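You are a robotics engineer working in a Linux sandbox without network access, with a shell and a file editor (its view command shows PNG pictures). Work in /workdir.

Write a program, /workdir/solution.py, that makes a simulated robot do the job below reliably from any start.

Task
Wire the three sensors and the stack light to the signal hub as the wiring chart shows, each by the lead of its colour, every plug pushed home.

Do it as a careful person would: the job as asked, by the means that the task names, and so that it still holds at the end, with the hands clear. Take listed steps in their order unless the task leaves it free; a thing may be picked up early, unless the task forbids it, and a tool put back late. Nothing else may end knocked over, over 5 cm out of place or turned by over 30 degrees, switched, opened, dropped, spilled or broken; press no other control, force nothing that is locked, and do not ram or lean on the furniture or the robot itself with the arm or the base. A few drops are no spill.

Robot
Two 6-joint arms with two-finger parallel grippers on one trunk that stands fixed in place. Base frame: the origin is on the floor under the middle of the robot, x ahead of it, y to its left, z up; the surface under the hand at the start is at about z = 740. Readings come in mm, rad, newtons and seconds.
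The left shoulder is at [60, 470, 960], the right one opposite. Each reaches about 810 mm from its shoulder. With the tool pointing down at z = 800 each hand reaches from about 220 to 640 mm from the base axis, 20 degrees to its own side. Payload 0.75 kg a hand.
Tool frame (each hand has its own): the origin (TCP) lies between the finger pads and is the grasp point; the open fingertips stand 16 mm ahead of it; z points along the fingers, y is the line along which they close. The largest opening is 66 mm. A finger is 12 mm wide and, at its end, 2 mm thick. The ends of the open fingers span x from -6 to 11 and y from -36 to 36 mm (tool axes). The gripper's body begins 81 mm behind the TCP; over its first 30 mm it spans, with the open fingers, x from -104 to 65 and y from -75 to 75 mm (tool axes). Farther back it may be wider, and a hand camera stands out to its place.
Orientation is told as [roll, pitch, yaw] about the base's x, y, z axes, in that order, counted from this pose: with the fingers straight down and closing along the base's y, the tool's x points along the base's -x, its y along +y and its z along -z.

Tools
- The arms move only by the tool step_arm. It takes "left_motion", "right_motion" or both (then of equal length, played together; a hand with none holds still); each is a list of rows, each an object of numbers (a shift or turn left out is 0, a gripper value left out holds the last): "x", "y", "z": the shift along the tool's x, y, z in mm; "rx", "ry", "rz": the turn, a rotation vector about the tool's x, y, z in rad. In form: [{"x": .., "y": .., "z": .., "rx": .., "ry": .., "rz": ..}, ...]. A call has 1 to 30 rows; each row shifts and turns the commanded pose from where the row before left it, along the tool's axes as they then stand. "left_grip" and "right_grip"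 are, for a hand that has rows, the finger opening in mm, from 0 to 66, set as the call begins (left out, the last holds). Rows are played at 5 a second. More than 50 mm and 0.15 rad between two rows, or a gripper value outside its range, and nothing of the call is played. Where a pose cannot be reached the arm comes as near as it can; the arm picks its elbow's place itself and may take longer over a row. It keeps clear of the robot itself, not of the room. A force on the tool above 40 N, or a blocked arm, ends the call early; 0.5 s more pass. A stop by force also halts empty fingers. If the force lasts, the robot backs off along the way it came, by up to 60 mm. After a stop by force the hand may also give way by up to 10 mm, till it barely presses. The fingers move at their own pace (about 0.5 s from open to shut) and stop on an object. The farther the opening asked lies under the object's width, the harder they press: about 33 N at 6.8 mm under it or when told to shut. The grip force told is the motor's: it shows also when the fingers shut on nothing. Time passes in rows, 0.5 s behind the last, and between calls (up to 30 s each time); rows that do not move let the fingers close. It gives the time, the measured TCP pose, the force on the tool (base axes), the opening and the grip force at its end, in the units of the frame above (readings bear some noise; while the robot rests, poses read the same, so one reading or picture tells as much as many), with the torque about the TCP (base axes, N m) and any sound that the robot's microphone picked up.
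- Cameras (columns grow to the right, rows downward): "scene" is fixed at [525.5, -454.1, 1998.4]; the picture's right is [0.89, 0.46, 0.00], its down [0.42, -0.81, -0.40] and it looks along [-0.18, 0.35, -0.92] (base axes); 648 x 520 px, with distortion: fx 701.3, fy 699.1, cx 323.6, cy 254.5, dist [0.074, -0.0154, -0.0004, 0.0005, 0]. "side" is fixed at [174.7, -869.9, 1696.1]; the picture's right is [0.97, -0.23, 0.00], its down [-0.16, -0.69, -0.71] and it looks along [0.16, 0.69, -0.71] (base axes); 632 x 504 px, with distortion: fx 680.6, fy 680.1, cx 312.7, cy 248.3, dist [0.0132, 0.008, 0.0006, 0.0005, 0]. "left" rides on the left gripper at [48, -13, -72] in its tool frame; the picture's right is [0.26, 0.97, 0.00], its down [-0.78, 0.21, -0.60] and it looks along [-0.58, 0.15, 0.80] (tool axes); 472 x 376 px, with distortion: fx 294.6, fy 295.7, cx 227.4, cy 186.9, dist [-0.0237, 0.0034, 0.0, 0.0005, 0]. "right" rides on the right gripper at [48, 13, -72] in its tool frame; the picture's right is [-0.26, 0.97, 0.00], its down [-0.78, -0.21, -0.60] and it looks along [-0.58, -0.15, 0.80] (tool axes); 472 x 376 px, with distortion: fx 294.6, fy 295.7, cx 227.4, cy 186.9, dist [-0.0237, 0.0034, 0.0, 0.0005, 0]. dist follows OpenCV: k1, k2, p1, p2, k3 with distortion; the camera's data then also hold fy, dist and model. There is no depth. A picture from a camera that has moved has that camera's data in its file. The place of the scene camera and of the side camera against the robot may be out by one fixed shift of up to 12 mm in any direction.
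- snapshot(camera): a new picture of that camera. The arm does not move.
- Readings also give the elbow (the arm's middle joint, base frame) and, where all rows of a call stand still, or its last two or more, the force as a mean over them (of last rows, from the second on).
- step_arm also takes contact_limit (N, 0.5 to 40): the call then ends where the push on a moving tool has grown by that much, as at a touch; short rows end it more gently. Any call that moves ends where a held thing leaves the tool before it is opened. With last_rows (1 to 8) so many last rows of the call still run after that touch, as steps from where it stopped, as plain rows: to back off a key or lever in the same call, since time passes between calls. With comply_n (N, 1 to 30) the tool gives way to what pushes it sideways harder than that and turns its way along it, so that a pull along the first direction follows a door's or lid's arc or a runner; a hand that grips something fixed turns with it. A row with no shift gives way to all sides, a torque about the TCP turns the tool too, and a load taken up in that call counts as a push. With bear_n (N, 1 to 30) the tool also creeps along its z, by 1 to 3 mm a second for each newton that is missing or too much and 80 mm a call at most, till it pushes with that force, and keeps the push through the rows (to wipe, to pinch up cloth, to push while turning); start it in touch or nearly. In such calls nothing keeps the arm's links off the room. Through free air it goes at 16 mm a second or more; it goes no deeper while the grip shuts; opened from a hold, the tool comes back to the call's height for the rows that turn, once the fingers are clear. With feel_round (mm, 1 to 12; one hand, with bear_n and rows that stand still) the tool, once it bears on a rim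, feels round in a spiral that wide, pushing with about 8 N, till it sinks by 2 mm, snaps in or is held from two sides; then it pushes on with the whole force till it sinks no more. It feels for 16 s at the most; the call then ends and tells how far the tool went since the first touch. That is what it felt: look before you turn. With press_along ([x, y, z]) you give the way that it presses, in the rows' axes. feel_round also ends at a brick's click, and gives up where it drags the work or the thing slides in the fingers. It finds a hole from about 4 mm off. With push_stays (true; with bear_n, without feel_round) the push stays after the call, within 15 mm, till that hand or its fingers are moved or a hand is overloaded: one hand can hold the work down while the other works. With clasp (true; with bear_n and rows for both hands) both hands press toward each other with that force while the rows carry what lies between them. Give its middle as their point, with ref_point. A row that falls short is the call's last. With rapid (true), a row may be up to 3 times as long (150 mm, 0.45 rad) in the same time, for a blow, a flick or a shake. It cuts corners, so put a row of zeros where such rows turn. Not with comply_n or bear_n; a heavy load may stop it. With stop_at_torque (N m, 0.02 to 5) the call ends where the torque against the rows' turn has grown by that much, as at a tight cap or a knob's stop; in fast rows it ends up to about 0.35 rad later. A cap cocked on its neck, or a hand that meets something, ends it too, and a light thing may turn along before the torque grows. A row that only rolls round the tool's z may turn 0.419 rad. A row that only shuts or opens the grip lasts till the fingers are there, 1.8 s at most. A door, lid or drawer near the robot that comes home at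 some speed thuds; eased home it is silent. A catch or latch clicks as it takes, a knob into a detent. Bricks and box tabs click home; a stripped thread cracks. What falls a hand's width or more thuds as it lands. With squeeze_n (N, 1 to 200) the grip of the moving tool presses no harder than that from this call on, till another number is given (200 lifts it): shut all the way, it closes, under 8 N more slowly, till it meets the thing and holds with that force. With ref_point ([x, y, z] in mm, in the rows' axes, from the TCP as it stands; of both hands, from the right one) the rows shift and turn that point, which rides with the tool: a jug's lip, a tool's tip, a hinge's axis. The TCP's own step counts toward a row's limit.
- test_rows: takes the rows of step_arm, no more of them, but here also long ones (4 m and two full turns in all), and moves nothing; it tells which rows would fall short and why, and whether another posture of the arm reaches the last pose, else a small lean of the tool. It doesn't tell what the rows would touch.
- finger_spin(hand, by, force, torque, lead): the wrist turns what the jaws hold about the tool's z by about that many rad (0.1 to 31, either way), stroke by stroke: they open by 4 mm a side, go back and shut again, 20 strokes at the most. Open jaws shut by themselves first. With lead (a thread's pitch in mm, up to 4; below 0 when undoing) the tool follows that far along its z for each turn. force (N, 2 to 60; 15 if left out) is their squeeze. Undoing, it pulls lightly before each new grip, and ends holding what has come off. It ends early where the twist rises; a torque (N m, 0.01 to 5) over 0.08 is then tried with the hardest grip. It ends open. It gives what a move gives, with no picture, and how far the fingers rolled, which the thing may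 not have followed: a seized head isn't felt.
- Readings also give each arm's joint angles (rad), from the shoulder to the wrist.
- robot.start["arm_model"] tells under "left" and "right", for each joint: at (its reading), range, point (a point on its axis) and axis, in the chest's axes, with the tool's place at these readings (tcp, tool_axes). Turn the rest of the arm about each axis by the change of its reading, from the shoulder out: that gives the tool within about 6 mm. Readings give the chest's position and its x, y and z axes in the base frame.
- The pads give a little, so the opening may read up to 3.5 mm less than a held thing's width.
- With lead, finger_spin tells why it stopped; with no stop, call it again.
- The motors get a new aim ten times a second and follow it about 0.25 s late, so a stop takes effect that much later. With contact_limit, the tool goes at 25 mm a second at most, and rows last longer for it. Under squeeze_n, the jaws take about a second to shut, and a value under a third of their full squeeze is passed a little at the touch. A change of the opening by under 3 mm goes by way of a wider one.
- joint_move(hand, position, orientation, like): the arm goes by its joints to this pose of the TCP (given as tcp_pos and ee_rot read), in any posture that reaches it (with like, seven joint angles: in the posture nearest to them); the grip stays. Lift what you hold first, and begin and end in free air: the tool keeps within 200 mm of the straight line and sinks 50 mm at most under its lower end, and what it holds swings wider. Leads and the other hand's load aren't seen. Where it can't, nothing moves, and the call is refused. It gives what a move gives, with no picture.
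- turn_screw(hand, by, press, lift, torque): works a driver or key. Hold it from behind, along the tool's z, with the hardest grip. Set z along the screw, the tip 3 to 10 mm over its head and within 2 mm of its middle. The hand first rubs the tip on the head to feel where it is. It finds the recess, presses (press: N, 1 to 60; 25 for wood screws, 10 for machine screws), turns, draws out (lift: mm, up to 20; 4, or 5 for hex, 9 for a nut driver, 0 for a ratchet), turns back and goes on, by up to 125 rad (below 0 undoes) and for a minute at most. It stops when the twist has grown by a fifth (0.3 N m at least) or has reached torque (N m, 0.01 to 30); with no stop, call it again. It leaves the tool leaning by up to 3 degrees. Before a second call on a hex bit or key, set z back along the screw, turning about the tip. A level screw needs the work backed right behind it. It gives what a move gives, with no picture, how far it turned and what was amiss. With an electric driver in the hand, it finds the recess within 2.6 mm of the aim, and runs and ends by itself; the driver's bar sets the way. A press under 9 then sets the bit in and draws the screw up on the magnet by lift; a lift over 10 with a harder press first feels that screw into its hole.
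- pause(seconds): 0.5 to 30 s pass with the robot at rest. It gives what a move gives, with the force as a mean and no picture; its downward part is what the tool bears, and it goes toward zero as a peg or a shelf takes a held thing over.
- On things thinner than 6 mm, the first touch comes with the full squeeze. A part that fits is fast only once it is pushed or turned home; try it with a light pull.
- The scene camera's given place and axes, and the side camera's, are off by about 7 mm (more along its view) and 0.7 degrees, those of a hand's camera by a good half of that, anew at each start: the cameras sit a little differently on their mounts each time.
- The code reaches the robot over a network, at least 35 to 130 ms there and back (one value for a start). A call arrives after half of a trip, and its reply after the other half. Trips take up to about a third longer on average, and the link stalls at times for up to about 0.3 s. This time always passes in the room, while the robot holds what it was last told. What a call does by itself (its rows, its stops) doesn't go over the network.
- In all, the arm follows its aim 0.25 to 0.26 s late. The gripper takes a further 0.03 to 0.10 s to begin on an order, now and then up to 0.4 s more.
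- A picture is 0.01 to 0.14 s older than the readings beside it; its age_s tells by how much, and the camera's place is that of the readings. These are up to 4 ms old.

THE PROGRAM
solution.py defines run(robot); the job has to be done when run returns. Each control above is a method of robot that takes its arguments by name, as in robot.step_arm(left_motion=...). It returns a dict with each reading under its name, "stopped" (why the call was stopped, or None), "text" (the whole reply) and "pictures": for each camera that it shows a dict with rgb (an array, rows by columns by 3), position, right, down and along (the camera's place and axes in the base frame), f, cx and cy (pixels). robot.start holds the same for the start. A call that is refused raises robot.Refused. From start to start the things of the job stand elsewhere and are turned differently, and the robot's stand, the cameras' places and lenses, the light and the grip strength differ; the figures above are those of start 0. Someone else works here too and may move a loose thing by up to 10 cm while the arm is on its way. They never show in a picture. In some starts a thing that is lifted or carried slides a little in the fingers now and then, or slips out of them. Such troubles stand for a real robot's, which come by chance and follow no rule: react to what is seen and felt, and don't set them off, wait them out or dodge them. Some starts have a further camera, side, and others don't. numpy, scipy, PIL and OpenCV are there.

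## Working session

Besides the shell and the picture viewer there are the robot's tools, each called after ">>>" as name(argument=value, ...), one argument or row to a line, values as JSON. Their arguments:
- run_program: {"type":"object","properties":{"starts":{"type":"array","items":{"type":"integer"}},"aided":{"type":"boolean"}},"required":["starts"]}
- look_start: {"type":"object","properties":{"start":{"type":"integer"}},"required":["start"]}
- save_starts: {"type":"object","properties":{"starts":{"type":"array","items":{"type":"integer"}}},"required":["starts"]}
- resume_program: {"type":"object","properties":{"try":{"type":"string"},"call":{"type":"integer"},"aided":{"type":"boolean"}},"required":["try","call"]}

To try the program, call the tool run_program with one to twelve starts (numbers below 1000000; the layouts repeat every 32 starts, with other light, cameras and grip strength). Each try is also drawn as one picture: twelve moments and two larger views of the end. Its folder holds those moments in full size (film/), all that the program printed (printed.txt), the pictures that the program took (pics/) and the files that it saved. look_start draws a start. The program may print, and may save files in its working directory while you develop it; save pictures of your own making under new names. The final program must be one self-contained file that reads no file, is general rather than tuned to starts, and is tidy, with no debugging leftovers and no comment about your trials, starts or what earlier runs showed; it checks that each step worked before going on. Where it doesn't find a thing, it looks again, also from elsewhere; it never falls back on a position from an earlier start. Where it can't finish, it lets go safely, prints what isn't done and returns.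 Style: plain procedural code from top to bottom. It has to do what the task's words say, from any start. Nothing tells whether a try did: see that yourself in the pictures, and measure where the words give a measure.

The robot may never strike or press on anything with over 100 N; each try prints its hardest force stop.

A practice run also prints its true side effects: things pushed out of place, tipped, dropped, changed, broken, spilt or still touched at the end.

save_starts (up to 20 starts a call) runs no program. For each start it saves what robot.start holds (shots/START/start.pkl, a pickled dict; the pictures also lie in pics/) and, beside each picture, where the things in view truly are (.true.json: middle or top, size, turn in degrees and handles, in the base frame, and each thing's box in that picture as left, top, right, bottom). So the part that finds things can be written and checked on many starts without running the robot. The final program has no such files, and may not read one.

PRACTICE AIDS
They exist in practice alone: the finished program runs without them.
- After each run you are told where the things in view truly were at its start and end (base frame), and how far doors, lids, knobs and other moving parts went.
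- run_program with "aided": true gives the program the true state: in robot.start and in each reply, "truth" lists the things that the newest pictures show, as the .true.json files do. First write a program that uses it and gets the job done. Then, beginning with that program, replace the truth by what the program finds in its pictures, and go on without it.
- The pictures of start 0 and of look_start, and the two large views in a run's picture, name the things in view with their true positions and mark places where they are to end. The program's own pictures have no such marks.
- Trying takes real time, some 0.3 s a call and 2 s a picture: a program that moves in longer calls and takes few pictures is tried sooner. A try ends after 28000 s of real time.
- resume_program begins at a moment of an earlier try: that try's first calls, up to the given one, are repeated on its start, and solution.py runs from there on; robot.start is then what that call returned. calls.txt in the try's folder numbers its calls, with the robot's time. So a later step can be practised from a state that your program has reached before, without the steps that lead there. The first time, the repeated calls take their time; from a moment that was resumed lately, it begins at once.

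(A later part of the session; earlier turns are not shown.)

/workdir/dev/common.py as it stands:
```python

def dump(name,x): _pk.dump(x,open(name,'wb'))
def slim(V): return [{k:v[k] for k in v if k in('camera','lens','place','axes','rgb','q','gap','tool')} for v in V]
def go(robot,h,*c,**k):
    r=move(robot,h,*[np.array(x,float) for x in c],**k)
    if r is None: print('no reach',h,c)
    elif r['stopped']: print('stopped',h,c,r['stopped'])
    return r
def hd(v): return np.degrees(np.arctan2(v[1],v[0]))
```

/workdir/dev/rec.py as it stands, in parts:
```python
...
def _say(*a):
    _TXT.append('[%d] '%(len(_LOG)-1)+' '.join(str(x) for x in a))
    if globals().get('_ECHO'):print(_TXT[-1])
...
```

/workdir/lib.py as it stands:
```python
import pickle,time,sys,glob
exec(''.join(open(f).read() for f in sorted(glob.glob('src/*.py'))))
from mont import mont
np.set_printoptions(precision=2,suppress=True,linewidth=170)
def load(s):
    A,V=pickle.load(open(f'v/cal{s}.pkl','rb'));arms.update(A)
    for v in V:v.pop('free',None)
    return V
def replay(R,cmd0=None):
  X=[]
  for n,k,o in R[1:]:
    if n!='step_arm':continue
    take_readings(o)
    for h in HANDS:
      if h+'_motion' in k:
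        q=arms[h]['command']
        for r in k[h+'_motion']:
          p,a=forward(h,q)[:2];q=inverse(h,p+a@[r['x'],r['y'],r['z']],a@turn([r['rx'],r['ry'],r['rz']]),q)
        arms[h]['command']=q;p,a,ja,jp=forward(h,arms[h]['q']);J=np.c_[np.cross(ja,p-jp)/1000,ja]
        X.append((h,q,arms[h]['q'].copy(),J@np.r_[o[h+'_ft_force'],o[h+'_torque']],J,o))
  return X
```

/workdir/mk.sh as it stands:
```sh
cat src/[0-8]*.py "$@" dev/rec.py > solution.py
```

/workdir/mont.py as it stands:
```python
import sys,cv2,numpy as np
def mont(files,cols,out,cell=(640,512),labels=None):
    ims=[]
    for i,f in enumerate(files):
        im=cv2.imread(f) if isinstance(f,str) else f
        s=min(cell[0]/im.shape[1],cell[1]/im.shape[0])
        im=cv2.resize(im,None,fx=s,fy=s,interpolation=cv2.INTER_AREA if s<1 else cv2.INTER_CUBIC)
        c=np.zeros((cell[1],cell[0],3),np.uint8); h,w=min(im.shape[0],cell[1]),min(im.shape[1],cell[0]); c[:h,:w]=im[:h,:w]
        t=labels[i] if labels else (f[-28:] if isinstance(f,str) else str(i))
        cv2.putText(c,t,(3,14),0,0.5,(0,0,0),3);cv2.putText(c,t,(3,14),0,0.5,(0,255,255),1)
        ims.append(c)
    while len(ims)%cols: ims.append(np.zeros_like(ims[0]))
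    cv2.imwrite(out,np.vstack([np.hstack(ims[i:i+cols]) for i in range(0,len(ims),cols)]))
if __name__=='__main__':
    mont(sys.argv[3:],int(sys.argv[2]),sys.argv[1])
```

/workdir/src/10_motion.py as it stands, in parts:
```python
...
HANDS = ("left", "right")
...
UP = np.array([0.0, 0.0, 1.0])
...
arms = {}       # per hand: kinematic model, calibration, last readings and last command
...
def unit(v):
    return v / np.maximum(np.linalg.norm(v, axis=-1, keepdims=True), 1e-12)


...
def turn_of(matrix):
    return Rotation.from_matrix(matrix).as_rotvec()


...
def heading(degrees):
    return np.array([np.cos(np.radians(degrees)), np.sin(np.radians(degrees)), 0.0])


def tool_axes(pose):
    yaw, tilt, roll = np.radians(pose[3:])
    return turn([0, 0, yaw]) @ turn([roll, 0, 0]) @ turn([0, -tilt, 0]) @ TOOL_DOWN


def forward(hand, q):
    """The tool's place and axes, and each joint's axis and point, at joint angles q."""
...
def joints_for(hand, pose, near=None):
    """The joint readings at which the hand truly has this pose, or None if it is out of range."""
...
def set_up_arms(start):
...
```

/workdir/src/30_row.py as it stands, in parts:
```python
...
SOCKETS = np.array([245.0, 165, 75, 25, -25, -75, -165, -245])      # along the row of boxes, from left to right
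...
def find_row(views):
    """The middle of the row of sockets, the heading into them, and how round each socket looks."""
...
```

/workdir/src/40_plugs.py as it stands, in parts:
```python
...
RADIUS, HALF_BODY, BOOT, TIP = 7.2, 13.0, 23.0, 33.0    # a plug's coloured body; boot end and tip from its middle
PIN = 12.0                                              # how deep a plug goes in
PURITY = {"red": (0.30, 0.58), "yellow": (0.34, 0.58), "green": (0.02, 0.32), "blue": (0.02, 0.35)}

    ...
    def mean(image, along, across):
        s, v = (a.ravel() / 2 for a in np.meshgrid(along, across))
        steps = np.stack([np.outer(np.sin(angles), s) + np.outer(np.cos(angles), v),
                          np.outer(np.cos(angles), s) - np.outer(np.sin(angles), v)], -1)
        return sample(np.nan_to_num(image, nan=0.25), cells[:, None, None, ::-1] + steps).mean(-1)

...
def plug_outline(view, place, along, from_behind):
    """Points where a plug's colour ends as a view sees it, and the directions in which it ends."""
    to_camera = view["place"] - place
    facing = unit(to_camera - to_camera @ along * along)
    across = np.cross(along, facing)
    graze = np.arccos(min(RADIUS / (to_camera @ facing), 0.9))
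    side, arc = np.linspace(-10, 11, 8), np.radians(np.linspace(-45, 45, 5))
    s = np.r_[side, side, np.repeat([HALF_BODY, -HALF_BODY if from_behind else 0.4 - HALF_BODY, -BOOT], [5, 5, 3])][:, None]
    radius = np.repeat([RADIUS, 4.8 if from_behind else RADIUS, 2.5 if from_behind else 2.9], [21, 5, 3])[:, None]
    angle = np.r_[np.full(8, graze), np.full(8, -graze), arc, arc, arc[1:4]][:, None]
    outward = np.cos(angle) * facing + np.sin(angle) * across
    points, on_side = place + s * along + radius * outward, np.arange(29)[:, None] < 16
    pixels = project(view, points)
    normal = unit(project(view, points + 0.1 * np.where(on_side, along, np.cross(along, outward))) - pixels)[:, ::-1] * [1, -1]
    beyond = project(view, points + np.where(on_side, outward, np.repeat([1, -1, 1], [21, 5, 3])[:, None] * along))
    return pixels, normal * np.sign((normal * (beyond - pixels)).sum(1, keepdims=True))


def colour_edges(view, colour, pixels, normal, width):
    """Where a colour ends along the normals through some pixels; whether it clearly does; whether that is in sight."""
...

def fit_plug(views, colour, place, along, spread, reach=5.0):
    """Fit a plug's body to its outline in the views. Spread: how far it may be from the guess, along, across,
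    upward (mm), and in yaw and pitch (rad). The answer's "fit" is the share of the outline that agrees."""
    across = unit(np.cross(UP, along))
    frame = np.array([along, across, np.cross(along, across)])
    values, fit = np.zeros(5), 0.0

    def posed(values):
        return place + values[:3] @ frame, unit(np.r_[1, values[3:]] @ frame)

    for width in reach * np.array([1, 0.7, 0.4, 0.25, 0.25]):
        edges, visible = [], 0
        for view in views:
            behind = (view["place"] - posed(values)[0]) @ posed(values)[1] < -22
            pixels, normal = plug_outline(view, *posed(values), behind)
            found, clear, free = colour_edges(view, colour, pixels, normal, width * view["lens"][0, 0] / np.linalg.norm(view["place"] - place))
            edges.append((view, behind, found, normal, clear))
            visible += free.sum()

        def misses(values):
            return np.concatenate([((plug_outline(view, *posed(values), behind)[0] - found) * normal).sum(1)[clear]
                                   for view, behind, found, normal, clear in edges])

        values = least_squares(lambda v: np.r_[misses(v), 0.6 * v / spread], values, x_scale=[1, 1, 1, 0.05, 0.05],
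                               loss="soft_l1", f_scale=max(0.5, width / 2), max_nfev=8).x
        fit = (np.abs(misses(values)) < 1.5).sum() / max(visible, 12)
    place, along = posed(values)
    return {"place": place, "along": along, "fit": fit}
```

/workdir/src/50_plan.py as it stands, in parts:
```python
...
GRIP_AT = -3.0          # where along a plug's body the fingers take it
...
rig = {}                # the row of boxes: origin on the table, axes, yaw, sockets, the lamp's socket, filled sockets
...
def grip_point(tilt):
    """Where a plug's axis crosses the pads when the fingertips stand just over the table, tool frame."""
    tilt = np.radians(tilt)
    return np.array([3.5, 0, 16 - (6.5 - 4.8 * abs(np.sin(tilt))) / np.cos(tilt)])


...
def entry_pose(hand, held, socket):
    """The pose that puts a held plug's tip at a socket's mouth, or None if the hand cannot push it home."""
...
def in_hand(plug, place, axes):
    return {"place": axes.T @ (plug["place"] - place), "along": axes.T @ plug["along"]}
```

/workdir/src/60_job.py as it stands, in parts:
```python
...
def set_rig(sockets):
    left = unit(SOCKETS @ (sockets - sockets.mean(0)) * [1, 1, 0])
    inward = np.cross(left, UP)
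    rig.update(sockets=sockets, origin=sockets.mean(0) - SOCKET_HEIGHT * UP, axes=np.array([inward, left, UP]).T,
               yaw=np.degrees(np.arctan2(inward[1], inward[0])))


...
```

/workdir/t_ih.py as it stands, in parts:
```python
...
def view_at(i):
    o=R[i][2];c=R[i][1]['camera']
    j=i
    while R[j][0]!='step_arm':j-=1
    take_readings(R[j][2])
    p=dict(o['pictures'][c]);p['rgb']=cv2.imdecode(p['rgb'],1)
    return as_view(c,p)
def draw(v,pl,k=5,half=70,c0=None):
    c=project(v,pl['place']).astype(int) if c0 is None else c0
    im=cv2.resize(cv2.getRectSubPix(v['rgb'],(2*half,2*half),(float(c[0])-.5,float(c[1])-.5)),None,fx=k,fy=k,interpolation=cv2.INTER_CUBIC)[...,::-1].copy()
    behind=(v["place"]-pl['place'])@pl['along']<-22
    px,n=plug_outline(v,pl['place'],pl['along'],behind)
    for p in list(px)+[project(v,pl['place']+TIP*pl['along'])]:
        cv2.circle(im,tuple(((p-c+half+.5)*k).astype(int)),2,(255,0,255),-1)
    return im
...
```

View /workdir/v/a.png

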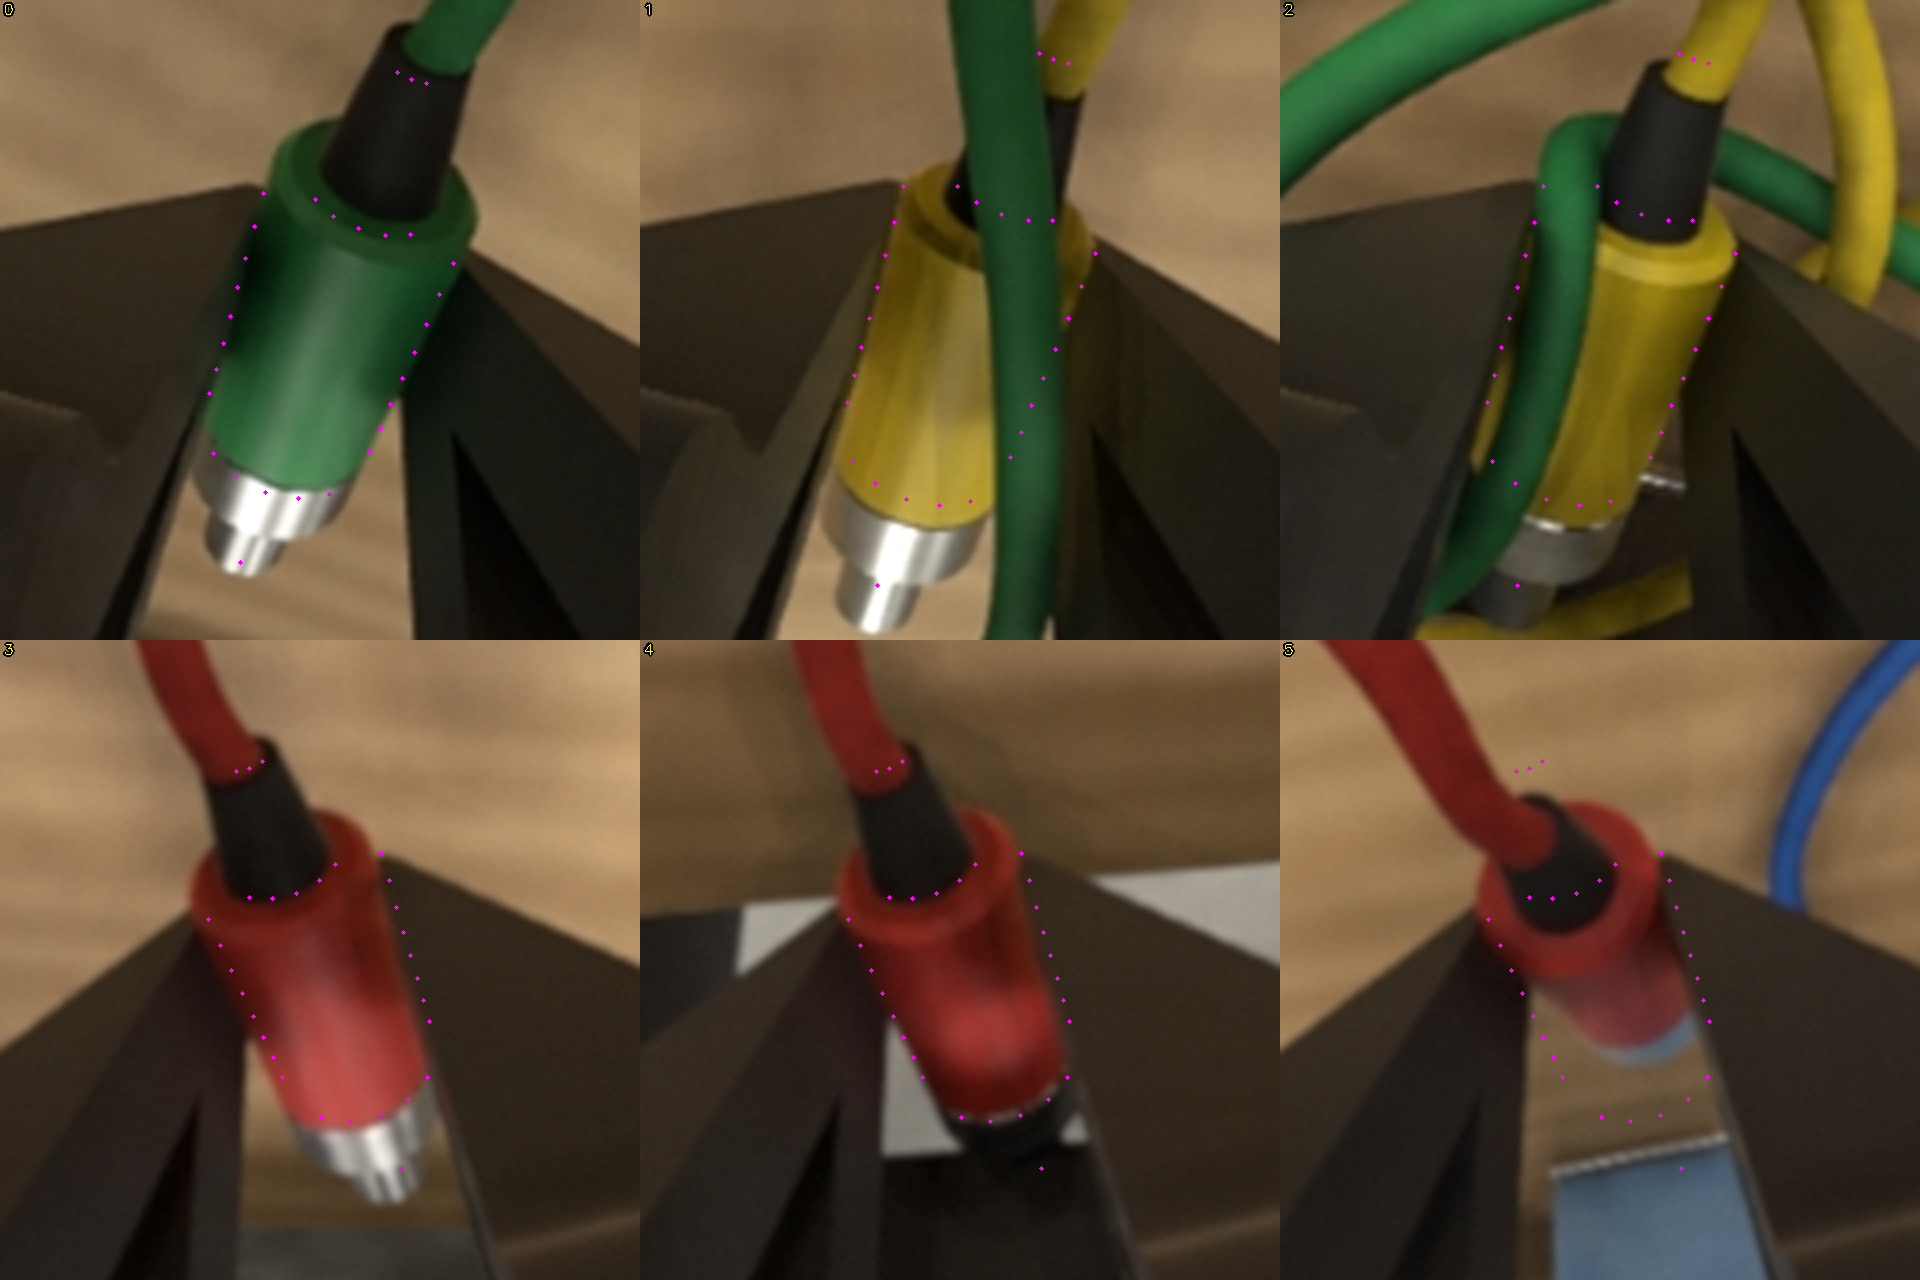

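```bash
cd /workdir && cat > t_re.py <<'E'
from lib import *
A,G=pickle.load(open('runs/011_start0/state.pkl','rb'));arms.update(A);rig.update(G)
print(arms['left']['range'], arms['left']['point'], arms['left']['tcp'])
for tilt,yaw in ((15,0),(15,-90),(15,-180),(0,0)):
  print('tilt',tilt,'yaw',yaw)
  for x in (200,260,320,380,440,500):
    print(x,[max([z-740 for z in range(750,1300,10) if joints_for('left',np.array([x,y,z,yaw,tilt,0.])) is not None],default=0) for y in (-200,-150,-100,-50,0,50,100,150,200,300,400)])
for s in range(6):
    V=load(s);V=[v for v in V if v['camera'] in HANDS];m,yaw,sc=find_row(V)
    import json
    T=json.load(open(f'shots/{s}/pics/000_scene.true.json'))['things']
    P=sorted([t for t in T if t['name'].endswith('plug')],key=lambda t:-t['centre'][1])
    print(s,m,yaw,' '.join('%s(%d,%d)'%(t['name'][0],(t['centre']-m)@heading(yaw),(t['centre']-m)@heading(yaw+90)) for t in P))
E
python t_re.py
```

```text
[[-3.05  3.05]
 [-1.82  1.22]
 [ 0.03  3.11]
 [-3.05  3.05]
 [-1.83  2.2 ]
 [-3.05  3.05]] [[  60.   469.9  911.9]
 [  60.   469.9  959.9]
 [ 129.4  385.4 1245.5]
 [ 256.2  230.8 1248.4]
 [ 319.6  153.5 1249.8]
 [ 319.   154.2 1145. ]] [ 318.5  154.9 1050. ]
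tilt 15 yaw 0
200 [0, 0, 210, 320, 390, 440, 480, 500, 520, 530, 530]
260 [0, 0, 160, 300, 370, 430, 470, 500, 520, 540, 550]
320 [0, 0, 0, 250, 340, 410, 450, 490, 510, 540, 550]
380 [0, 0, 0, 180, 290, 370, 420, 460, 490, 530, 540]
440 [0, 0, 0, 0, 220, 310, 370, 420, 450, 500, 520]
500 [0, 0, 0, 0, 0, 220, 300, 360, 400, 450, 480]
tilt 15 yaw -90
200 [0, 180, 300, 380, 440, 480, 510, 530, 540, 540, 490]
260 [0, 0, 260, 350, 410, 460, 490, 520, 530, 530, 510]
320 [0, 0, 200, 310, 370, 430, 470, 490, 510, 520, 510]
380 [0, 0, 0, 230, 320, 380, 430, 460, 480, 500, 500]
440 [0, 0, 0, 0, 240, 320, 370, 410, 440, 470, 470]
500 [0, 0, 0, 0, 0, 220, 290, 340, 380, 420, 430]
tilt 15 yaw -180
200 [0, 0, 0, 270, 350, 400, 430, 450, 450, 450, 420]
260 [0, 0, 0, 200, 310, 370, 400, 430, 440, 440, 430]
320 [0, 0, 0, 0, 240, 320, 370, 400, 410, 430, 430]
380 [0, 0, 0, 0, 100, 250, 320, 360, 380, 410, 410]
440 [0, 0, 0, 0, 0, 0, 230, 300, 330, 370, 390]
500 [0, 0, 0, 0, 0, 0, 0, 170, 250, 320, 340]
tilt 0 yaw 0
200 [0, 0, 170, 290, 370, 420, 450, 470, 480, 490, 470]
260 [0, 0, 0, 250, 340, 400, 440, 460, 480, 490, 490]
320 [0, 0, 0, 190, 300, 370, 410, 440, 460, 480, 490]
380 [0, 0, 0, 0, 220, 310, 370, 410, 440, 470, 480]
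440 [0, 0, 0, 0, 0, 230, 310, 360, 400, 440, 460]
500 [0, 0, 0, 0, 0, 0, 210, 280, 330, 390, 420]
0 [458.   3. 788.] 1.0 g(-140,294) g(-129,231) y(-99,75) y(-116,14) b(-186,-64) b(-159,-123) r(-204,-253) r(-183,-313)
1 [ 504. -102.  788.] 0.0 g(-84,296) g(-77,233) y(-120,107) y(-152,52) b(-208,-6) b(-191,-68) r(-206,-162) r(-175,-218)
2 [502. -50. 787.] 0.0 g(-71,294) g(-98,237) y(-140,107) y(-153,44) b(-127,-63) b(-114,-126) r(-171,-190) r(-136,-243)
3 [504. -51. 788.] 0.0 g(-156,331) g(-155,268) y(-180,81) y(-155,22) b(-206,-44) b(-189,-106) r(-133,-165) r(-159,-223)
4 [506.   1. 788.] 0.0 g(-104,300) g(-128,241) y(-152,121) y(-191,71) b(-174,-4) b(-139,-44) r(-84,-270) r(-107,-329)
5 [416. -50. 785.] -0.5 g(-166,250) g(-152,188) y(-124,90) y(-103,30) b(-142,-71) b(-106,-123) r(-175,-205) r(-141,-260)
```

```bash
cd /workdir && cat > t_re2.py <<'E'
from lib import *
import json
A,G=pickle.load(open('runs/011_start0/state.pkl','rb'));arms.update(A);rig.update(G)
for h in HANDS: arms[h]['offset']*=0
for s in range(32):
    T=json.load(open(f'shots/{s}/pics/000_scene.true.json'))['things']
    x=max(c[0] for t in T if t['name'].endswith('lead') for c in t['corners'])+3
    y=np.mean([t['centre'][1] for t in T if t['name'].endswith('lead')])
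    set_rig(np.array([x,y,785])+np.outer(SOCKETS,[0,1,0]));rig['filled']={}
    out=[]
    for h in HANDS:
        o=''
        for k in range(8):
            ok=[]
            for lean in (15,25,35,45):
                l=np.radians(lean);al=np.array([-np.cos(l),0,np.sin(l)])
                if entry_pose(h,{'place':grip_point(lean)-GRIP_AT*al,'along':al},k) is not None: ok.append(lean)
            o+=' %2s'%(ok[0] if ok else '--')
        out.append(o)
    print('%2d'%s,x,round(y),' | '.join(out))
E
python t_re2.py
```

```text
 0 454.0 -2  15 15 15 15 15 15 15 -- |  -- 25 15 15 15 15 15 15
 1 522.0 -74  15 15 15 15 15 -- -- -- |  -- 15 15 15 15 15 15 15
 2 525.0 -42  15 15 15 15 15 15 -- -- |  -- 35 15 15 15 15 15 15
 3 503.0 -26  15 15 15 15 15 15 -- -- |  -- 35 15 15 15 15 15 15
 4 563.0 -6  15 15 15 15 15 25 -- -- |  -- -- 15 15 15 15 15 15
 5 408.0 -44  15 15 15 15 15 15 -- -- |  -- 15 15 15 15 15 15 15
 6 475.0 -19  15 15 15 15 15 15 -- -- |  -- 15 15 15 15 15 15 15
 7 455.0 42  15 15 15 15 15 15 15 -- |  -- -- 15 15 15 15 15 15
 8 408.0 8  15 15 15 15 15 15 15 -- |  -- 15 15 15 15 15 15 15
 9 469.0 -26  15 15 15 15 15 15 -- -- |  -- 15 15 15 15 15 15 15
10 512.0 -26  15 15 15 15 15 15 -- -- |  -- -- 15 15 15 15 15 15
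11 455.0 -75  15 15 15 15 15 15 -- -- |  35 15 15 15 15 15 15 15
12 451.0 -3  15 15 15 15 15 15 25 -- |  -- 25 15 15 15 15 15 15
13 477.0 27  15 15 15 15 15 15 15 -- |  -- -- 15 15 15 15 15 15
14 514.0 -100  15 15 15 15 15 -- -- -- |  -- 15 15 15 15 15 15 15
15 449.0 69  15 15 15 15 15 15 15 35 |  -- -- 15 15 15 15 15 15
16 602.0 51  15 15 15 15 15 15 -- -- |  -- -- -- -- 25 15 15 15
17 567.0 11  15 15 15 15 15 15 -- -- |  -- -- 35 15 15 15 15 15
18 469.0 116  15 15 15 15 15 15 15 25 |  -- -- -- 15 15 15 15 15
19 414.0 16  15 15 15 15 15 15 15 -- |  -- 25 15 15 15 15 15 15
20 515.0 3  15 15 15 15 15 15 -- -- |  -- -- 15 15 15 15 15 15
21 518.0 27  15 15 15 15 15 15 -- -- |  -- -- 15 15 15 15 15 15
22 457.0 -64  15 15 15 15 15 15 -- -- |  -- 15 15 15 15 15 15 15
23 473.0 46  15 15 15 15 15 15 15 -- |  -- -- 15 15 15 15 15 15
24 496.0 -14  15 15 15 15 15 15 -- -- |  -- 35 15 15 15 15 15 15
25 462.0 17  15 15 15 15 15 15 15 -- |  -- -- 15 15 15 15 15 15
26 456.0 34  15 15 15 15 15 15 15 -- |  -- -- 15 15 15 15 15 15
27 437.0 -22  15 15 15 15 15 15 35 -- |  -- 15 15 15 15 15 15 15
28 446.0 -57  15 15 15 15 15 15 -- -- |  -- 15 15 15 15 15 15 15
29 540.0 43  15 15 15 15 15 15 -- -- |  -- -- -- 15 15 15 15 15
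30 604.0 -8  15 15 15 15 25 -- -- -- |  -- -- -- 15 15 15 15 15
31 484.0 -6  15 15 15 15 15 15 -- -- |  -- 35 15 15 15 15 15 15
```

```bash
cd /workdir && cat > dev/e9.py <<'E'

def run(robot):
    set_up_arms(robot.start)
    go(robot,'right',[200,-430,1030,0,0,0])
    h='left'
    def probe(poses):
        fr=[forward(h,arms[h]['command'])[:2]]+[(np.array(p[:3],float),tool_axes(np.array(p,float))) for p in poses]
        rows=[dict(zip(("x","y","z","rx","ry","rz"),map(float,[*(a.T@(e-p)),*turn_of(a.T@b)]))) for (p,a),(e,b) in zip(fr,fr[1:])]
        try: r=robot.test_rows(left_motion=rows)
        except Exception as e: return str(e)
        return r['text']
    for yaw in (0,-170):
      for y in (50,250):
        for z in (750,800,860,1000,1150):
            t=probe([[330,y,max(z,900),yaw/2,0,0],[330,y,z,yaw,0,0]]+[[x,y,z,yaw,0,0] for x in range(300,0,-20)])
            _say(yaw,y,z,t[:420].replace('\n',' | '))
E
sh mk.sh dev/common.py dev/e9.py
```

```text
(no output)
```

>>> run_program(
  starts=[0],
  aided=true,
)

```text
start 0: the program ran to its end; ended at 6 s after 21 calls; force stops 0; side effects: none; picture: runs/013_start0/film.png
truly, at the start (base frame, mm): yellow lead middle [426.0, 60.0, 743.0]; yellow plug middle [357.0, 77.0, 747.0], turned 76.0 degrees; yellow plug middle [341.0, 15.0, 747.0], turned 76.0 degrees; green lead middle [412.0, 253.0, 743.0]; green plug middle [312.0, 295.0, 747.0], turned 101.0 degrees; green plug middle [324.0, 232.0, 747.0], turned 101.0 degrees; red lead middle [372.0, -246.0, 743.0]; red plug middle [258.0, -254.0, 747.0], turned 110.0 degrees; red plug middle [280.0, -314.0, 747.0], turned 110.0 degrees; blue lead middle [390.0, -77.0, 743.0]; blue plug middle [273.0, -65.0, 747.0], turned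 116.0 degrees; blue plug middle [301.0, -123.0, 747.0], turned 116.0 degrees; wiring chart middle [677.0, 7.0, 873.0], turned -81.0 degrees
truly, at the end (base frame, mm): yellow lead middle [426.0, 60.0, 743.0]; yellow plug middle [357.0, 77.0, 747.0], turned 76.0 degrees; yellow plug middle [341.0, 15.0, 747.0], turned 76.0 degrees; green lead middle [412.0, 253.0, 743.0]; green plug middle [312.0, 295.0, 747.0], turned 101.0 degrees; green plug middle [324.0, 232.0, 747.0], turned 101.0 degrees; red lead middle [372.0, -246.0, 743.0]; red plug middle [258.0, -254.0, 747.0], turned 110.0 degrees; red plug middle [280.0, -314.0, 747.0], turned 110.0 degrees; blue lead middle [390.0, -77.0, 743.0]; blue plug middle [273.0, -65.0, 747.0], turned 116.0 degrees; blue plug middle [301.0, -123.0, 747.0], turned 116.0 degrees; knurled clamp ring middle [505.0, -540.0, 756.0], turned 90.0 degrees; wiring chart middle [677.0, 7.0, 873.0], turned -81.0 degrees
real 5 s None
```

```bash
cd /workdir && cat runs/013_start0/log.txt | cut -c1-400
```

```text
[2] 0 50 750 left hand would fall short: row 7, 8, 9, 10, 11, 12, 13, 14, 15, 16, 17 (row 7: the arm would meet the robot's body; short by 16.0 mm and 0.0 rad; no clear posture reaches the last pose from here)
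[3] 0 50 800 left hand would fall short: row 9, 10, 11, 12, 13, 14, 15, 16, 17 (row 9: the arm would meet the robot's body; short by 12.0 mm and 0.0 rad; no clear posture reaches the last pose from here)
[4] 0 50 860 every row is in reach
[5] 0 50 1000 every row is in reach
[6] 0 50 1150 left hand would fall short: row 1, 2, 3, 4 (row 1: joint 5 at its end (1 is at the shoulder); short by 30.0 mm and 0.0 rad; another posture of the arm reaches the last pose)
[7] 0 250 750 left hand would fall short: row 7, 8, 9, 10, 11, 12, 13, 14, 15, 16, 17 (row 7: the arm would meet the robot's body; short by 19.0 mm and 0.0 rad; no clear posture reaches the last pose from here)
[8] 0 250 800 left hand would fall short: row 9, 10, 11, 12, 13, 14, 15, 16, 17 (row 9: the arm would meet the robot's body; short by 14.0 mm and 0.0 rad; no clear posture reaches the last pose from here)
[9] 0 250 860 every row is in reach
[10] 0 250 1000 every row is in reach
[11] 0 250 1150 every row is in reach
[12] -170 50 750 left hand would fall short: row 8, 9, 10, 11, 12, 13, 14, 15, 16, 17 (row 8: the arm would meet the robot's body; short by 11.0 mm and 0.0 rad; no clear posture reaches the last pose from here)
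[13] -170 50 800 left hand would fall short: row 9, 10, 11, 12, 13, 14, 15, 16, 17 (row 9: the arm would meet the robot's body; short by 22.0 mm and 0.0 rad; no clear posture reaches the last pose from here)
[14] -170 50 860 every row is in reach
[15] -170 50 1000 every row is in reach
[16] -170 50 1150 left hand would fall short: row 1, 2, 3, 4 (row 1: joint 5 at its end (1 is at the shoulder); short by 30.0 mm and 0.314 rad; another posture of the arm reaches the last pose)
[17] -170 250 750 left hand would fall short: row 8, 9, 10, 11, 12, 13, 14, 15, 16, 17 (row 8: the arm would meet the robot's body; short by 11.0 mm and 0.0 rad; no clear posture reaches the last pose from here)
[18] -170 250 800 left hand would fall short: row 8, 9, 10, 11, 12, 13, 14, 15, 16, 17 (row 8: the arm would meet the robot's body; short by 4.0 mm and 0.0 rad; no clear posture reaches the last pose from here)
[19] -170 250 860 every row is in reach
[20] -170 250 1000 every row is in reach
[21] -170 250 1150 every row is in reach
```

```bash
cd /workdir && python - <<'E'
s=open('src/40_plugs.py').read()
old=s[s.index('def fit_plug('):]
new='''def fit_plug(views, colour, place, along, spread, reach=5.0, start=np.zeros(6)):
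    """Fit a plug's body to its outline in the views. Spread: how far it may be from the guess, along, across,
    upward (mm), in yaw and pitch (rad), and how many pixels its shaded sides may hide. The answer's "fit" is the
    share of the outline that agrees."""
    across = unit(np.cross(UP, along))
    frame = np.array([along, across, np.cross(along, across)])
    values, fit = start, 0.0

    def posed(values):
        return place + values[:3] @ frame, unit(np.r_[1, values[3:5]] @ frame)

    for width in reach * np.array([1, 0.7, 0.4, 0.25, 0.25]):
        edges, visible = [], 0
        for view in views:
            behind = (view["place"] - posed(values)[0]) @ posed(values)[1] < -22
            pixels, normal = plug_outline(view, *posed(values), behind)
            found, clear, free = colour_edges(view, colour, pixels, normal, width * view["lens"][0, 0] / np.linalg.norm(view["place"] - place))
            edges.append((view, behind, found, normal, clear))
            visible += free.sum()

        def misses(values):
            return np.concatenate([(((plug_outline(view, *posed(values), behind)[0] - found) * normal).sum(1) - values[5] * ON_SIDE)[clear]
                                   for view, behind, found, normal, clear in edges])

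        values = least_squares(lambda v: np.r_[misses(v), 0.6 * v / spread], values, x_scale=[1, 1, 1, 0.05, 0.05, 1],
                               loss="soft_l1", f_scale=max(0.5, width / 2), max_nfev=8).x
        fit = (np.abs(misses(values)) < 1.5).sum() / max(visible, 12)
    place, along = posed(values)
    return {"place": place, "along": along, "fit": fit, "dbg": values}
'''
s=s.replace(old,new)
s=s.replace('''PURITY = {''','''ON_SIDE = np.arange(29) < 16                            # which points of a plug's outline lie on its long sides
PURITY = {''')
s=s.replace('''points, on_side = place + s * along + radius * outward, np.arange(29)[:, None] < 16''','''points, on_side = place + s * along + radius * outward, ON_SIDE[:, None]''')
open('src/40_plugs.py','w').write(s)
E
cat > t_ih2.py <<'E'
from t_ih import *
import re
L=open('runs/011_start0/log.txt').read().split('\n')
lean=15;ims=[]
for n,l in enumerate(L):
    m=re.match(r'\[(\d+)\] held_plug  (\w+) (\w+) -> (.*)',l)
    if not m: continue
    if 'pick_up' in L[n+1]: lean=float(L[n+1].split(' -> ')[0].split()[-1])
    i=int(m[1]);col=m[3]
    if 330<i<420 and i not in(335,383) or 450<i<520: continue
    v=view_at(i);p,a=v['tool'];r=np.radians(lean);al=np.array([-np.cos(r),0,np.sin(r)])
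    g=grip_point(lean)-GRIP_AT*al
    t=time.time()
    F=[fit_plug([v],col,p+a@g,a@al,np.array([4,1,0.5,.03,.4,2]),4,np.array([0,0,0,0,k,0.])) for k in (0,-.3,.3)]
    f=max(F,key=lambda f:f['fit']);h=in_hand(f,p,a)
    print(i,col,lean,m[4],'new',_ if 0 else h['place'],'pitch %.1f'%np.degrees(np.arctan2(h['along'][2],-h['along'][0])),'tip',h['place']+TIP*h['along'],f['dbg'],[round(float(x['fit']),2) for x in F],'%.2f'%(time.time()-t))
    if i in(106,278,313,316,335,433):ims.append(draw(v,f,4,80))
mont(ims,3,'v/a.png',cell=(640,640))
E
python t_ih2.py
```

```text
106 green 15.0 <[ 1.2  0.2 11.9] pitch 14.0> new [ 1.53  0.1  11.34] pitch 14.7 tip [-30.39  -0.51  19.69] [-0.89  0.1  -0.24 -0.02  0.01 -0.35] [1.06, 1.06, 1.0] 0.12
109 green 15.0 <[ 1.5  0.1 11.8] pitch 14.7> new [ 1.86  0.09 11.3 ] pitch 15.4 tip [-29.95  -0.64  20.05] [-1.22  0.09 -0.29 -0.02 -0.01 -0.48] [1.0, 1.0, 1.0] 0.11
112 green 15.0 <[ 1.9  0.1 11.2] pitch 15.4> new [ 1.85  0.16 11.33] pitch 15.5 tip [-29.94  -0.56  20.13] [-1.21  0.16 -0.33 -0.02 -0.01 -0.92] [1.0, 1.0, 1.0] 0.11
138 green 15.0 <[ 1.7  0.1 12.4] pitch 13.2> new [ 2.24  0.09 11.47] pitch 14.3 tip [-29.74   0.06  19.61] [-1.54  0.09 -0.56 -0.    0.01  0.09] [1.0, 1.0, 1.0] 0.11
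140 green 15.0 <[ 1.6  0.1 12.6] pitch 13.0> new [ 2.24  0.07 11.43] pitch 14.3 tip [-29.74   0.11  19.56] [-1.56  0.07 -0.52  0.    0.01  0.26] [1.0, 1.0, 1.0] 0.12
143 green 15.0 <[ 1.8  0.1 12.4] pitch 13.4> new [ 2.32  0.09 11.42] pitch 14.5 tip [-29.63   0.11  19.69] [-1.64  0.09 -0.53  0.    0.01 -0.1 ] [1.0, 1.0, 1.0] 0.11
170 yellow 10.0 <[-4.6  0.3 15.3] pitch 2.4> new [-1.91  0.01 11.1 ] pitch 8.4 tip [-34.54  -0.75  15.93] [ 2.47  0.01  0.1  -0.02  0.03  1.84] [0.81, 0.81, 0.81] 0.13
173 yellow 10.0 <[-2.5  0.1 12.4] pitch 7.1> new [-1.53 -0.06 11.23] pitch 9.8 tip [-34.04  -0.43  16.87] [ 2.12 -0.05 -0.1  -0.01  0.    0.  ] [0.52, 0.5, 0.57] 0.14
176 yellow 10.0 <[-2.9  0.2 12.9] pitch 6.9> new [-2.    0.06 11.55] pitch 8.6 tip [-34.63  -0.11  16.48] [ 2.64  0.06 -0.33 -0.01  0.02  0.  ] [0.55, 0.76, 0.81] 0.13
204 yellow 10.0 <[-1.9  0.4 14.9] pitch 4.3> new [-0.69  0.59 12.83] pitch 7.1 tip [-33.42   1.53  16.9 ] [ 1.57  0.58 -1.82  0.03  0.05  1.31] [1.13, 0.94, 1.0] 0.13
278 red 15.0 <[-0.9 -0.6 12.5] pitch 12.7> new [-0.44 -1.02 11.79] pitch 13.3 tip [-32.55  -1.43  19.39] [ 1.12 -1.02 -0.17 -0.01  0.03  0.12] [0.96, 0.96, 0.96] 0.10
281 red 15.0 <[-2.6 -0.7 15.1] pitch 10.5> new [-0.02 -0.81 11.59] pitch 13.5 tip [-32.12  -0.9   19.28] [ 0.67 -0.81 -0.08 -0.    0.03  1.1 ] [1.15, 1.21, 1.16] 0.11
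284 red 15.0 <[-2.1 -0.7 14.4] pitch 11.0> new [-0.11 -0.96 11.66] pitch 13.3 tip [-32.22  -1.19  19.26] [ 0.77 -0.96 -0.13 -0.01  0.03  0.51] [1.05, 1.05, 1.05] 0.11
313 red 15.0 <[-4.7 -0.9 18.7] pitch 11.4> new [-0.1  -0.68 12.33] pitch 16.7 tip [-31.7   -1.27  21.83] [ 0.94 -0.68 -0.78 -0.02 -0.03  1.22] [1.17, 1.31, 1.24] 0.12
316 red 15.0 <[-6.7 -1.3 28.1] pitch 34.7> new [ 4.77 -0.15 10.71] pitch 41.1 tip [-20.1   -1.14  32.38] [-4.19 -0.15 -0.48 -0.03 -0.49  2.83] [1.13, 1.14, 0.44] 0.14
319 red 15.0 <[-6.6 -1.3 27.7] pitch 34.8> new [ 4.77 -0.17 10.62] pitch 40.8 tip [-20.18  -1.42  32.19] [-4.21 -0.17 -0.39 -0.04 -0.48  2.46] [0.69, 1.12, 0.21] 0.15
335 red 15.0 <[-7.  -1.3 29.3] pitch 37.1> new [ 5.13  0.26 10.59] pitch 43.3 tip [-18.89   0.42  33.22] [-4.57  0.26 -0.46  0.01 -0.54  1.77] [0.82, 0.76, 0.32] 0.14
383 red 15.0 <[-4.7 -1.2 27.8] pitch 41.3> new [ 6.45  0.18 10.2 ] pitch 46.3 tip [-16.36   0.    34.05] [-5.94  0.18 -0.42 -0.01 -0.61  1.88] [0.94, 0.77, 0.53] 0.13
431 red 10.0 <[-1.6 -0.6 14.8] pitch 5.2> new [ 0.68 -0.75 11.55] pitch 8.8 tip [-31.93  -0.89  16.62] [ 0.01 -0.74 -0.81 -0.    0.02  0.82] [1.44, 1.44, 1.44] 0.10
433 red 10.0 <[-2.6 -0.8 16.4] pitch 3.9> new [ 0.81 -0.73 11.56] pitch 9.4 tip [-31.74  -0.8   16.97] [-0.13 -0.74 -0.82 -0.    0.01  1.12] [1.47, 1.47, 1.29] 0.10
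436 red 10.0 <[-2.8 -0.8 16.7] pitch 3.6> new [ 0.91 -0.69 11.5 ] pitch 9.7 tip [-31.62  -0.81  17.04] [-0.23 -0.69 -0.78 -0.    0.01  1.29] [1.47, 1.47, 1.47] 0.11
449 red 10.0 <[-3.5 -0.8 17.4] pitch 5.0> new [ 0.54 -0.73 11.8 ] pitch 11.0 tip [-31.85  -0.75  18.11] [ 0.18 -0.74 -1.01 -0.   -0.02  1.31] [1.47, 1.47, 1.47] 0.11
521 blue 15.0 <[-3.7 -0.8 17.1] pitch 9.0> new [ 0.05 -0.77 11.83] pitch 13.9 tip [-31.99  -0.83  19.74] [ 0.66 -0.77 -0.33 -0.    0.02  1.28] [1.27, 1.27, 1.27] 0.10
534 blue 15.0 <[-5.  -1.  18.4] pitch 12.4> new [-0.62 -0.93 12.26] pitch 17.4 tip [-32.11  -1.01  22.14] [ 1.42 -0.93 -0.57 -0.   -0.04  1.3 ] [1.38, 1.38, 1.38] 0.10
537 blue 15.0 <[-5.5 -1.  19. ] pitch 11.8> new [-0.53 -0.78 12.12] pitch 17.6 tip [-31.99  -0.82  22.09] [ 1.3  -0.78 -0.47 -0.   -0.05  1.67] [1.36, 1.43, 1.43] 0.10
550 blue 15.0 <[-5.9 -0.9 20.1] pitch 16.4> new [ 0.1  -0.54 11.71] pitch 22.1 tip [-30.48  -0.62  24.13] [ 0.59 -0.54 -0.23 -0.   -0.12  1.82] [1.28, 1.28, 1.28] 0.10
553 blue 15.0 <[-5.1 -0.9 19. ] pitch 17.1> new [ 0.04 -0.68 11.78] pitch 22.1 tip [-30.54  -0.8   24.18] [ 0.66 -0.68 -0.28 -0.   -0.12  1.31] [1.17, 1.17, 1.17] 0.11
566 blue 15.0 <[-6.  -1.  21.1] pitch 21.1> new [ 0.63 -0.64 11.56] pitch 27.4 tip [-28.66  -0.53  26.75] [ 0.03 -0.64 -0.22  0.   -0.22  1.75] [1.43, 1.33, 1.33] 0.11
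569 blue 15.0 <[-5.6 -1.  20.5] pitch 21.4> new [ 0.63 -0.7  11.54] pitch 27.3 tip [-28.71  -0.82  26.66] [ 0.03 -0.7  -0.21 -0.   -0.22  1.63] [1.4, 1.4, 1.4] 0.11
```

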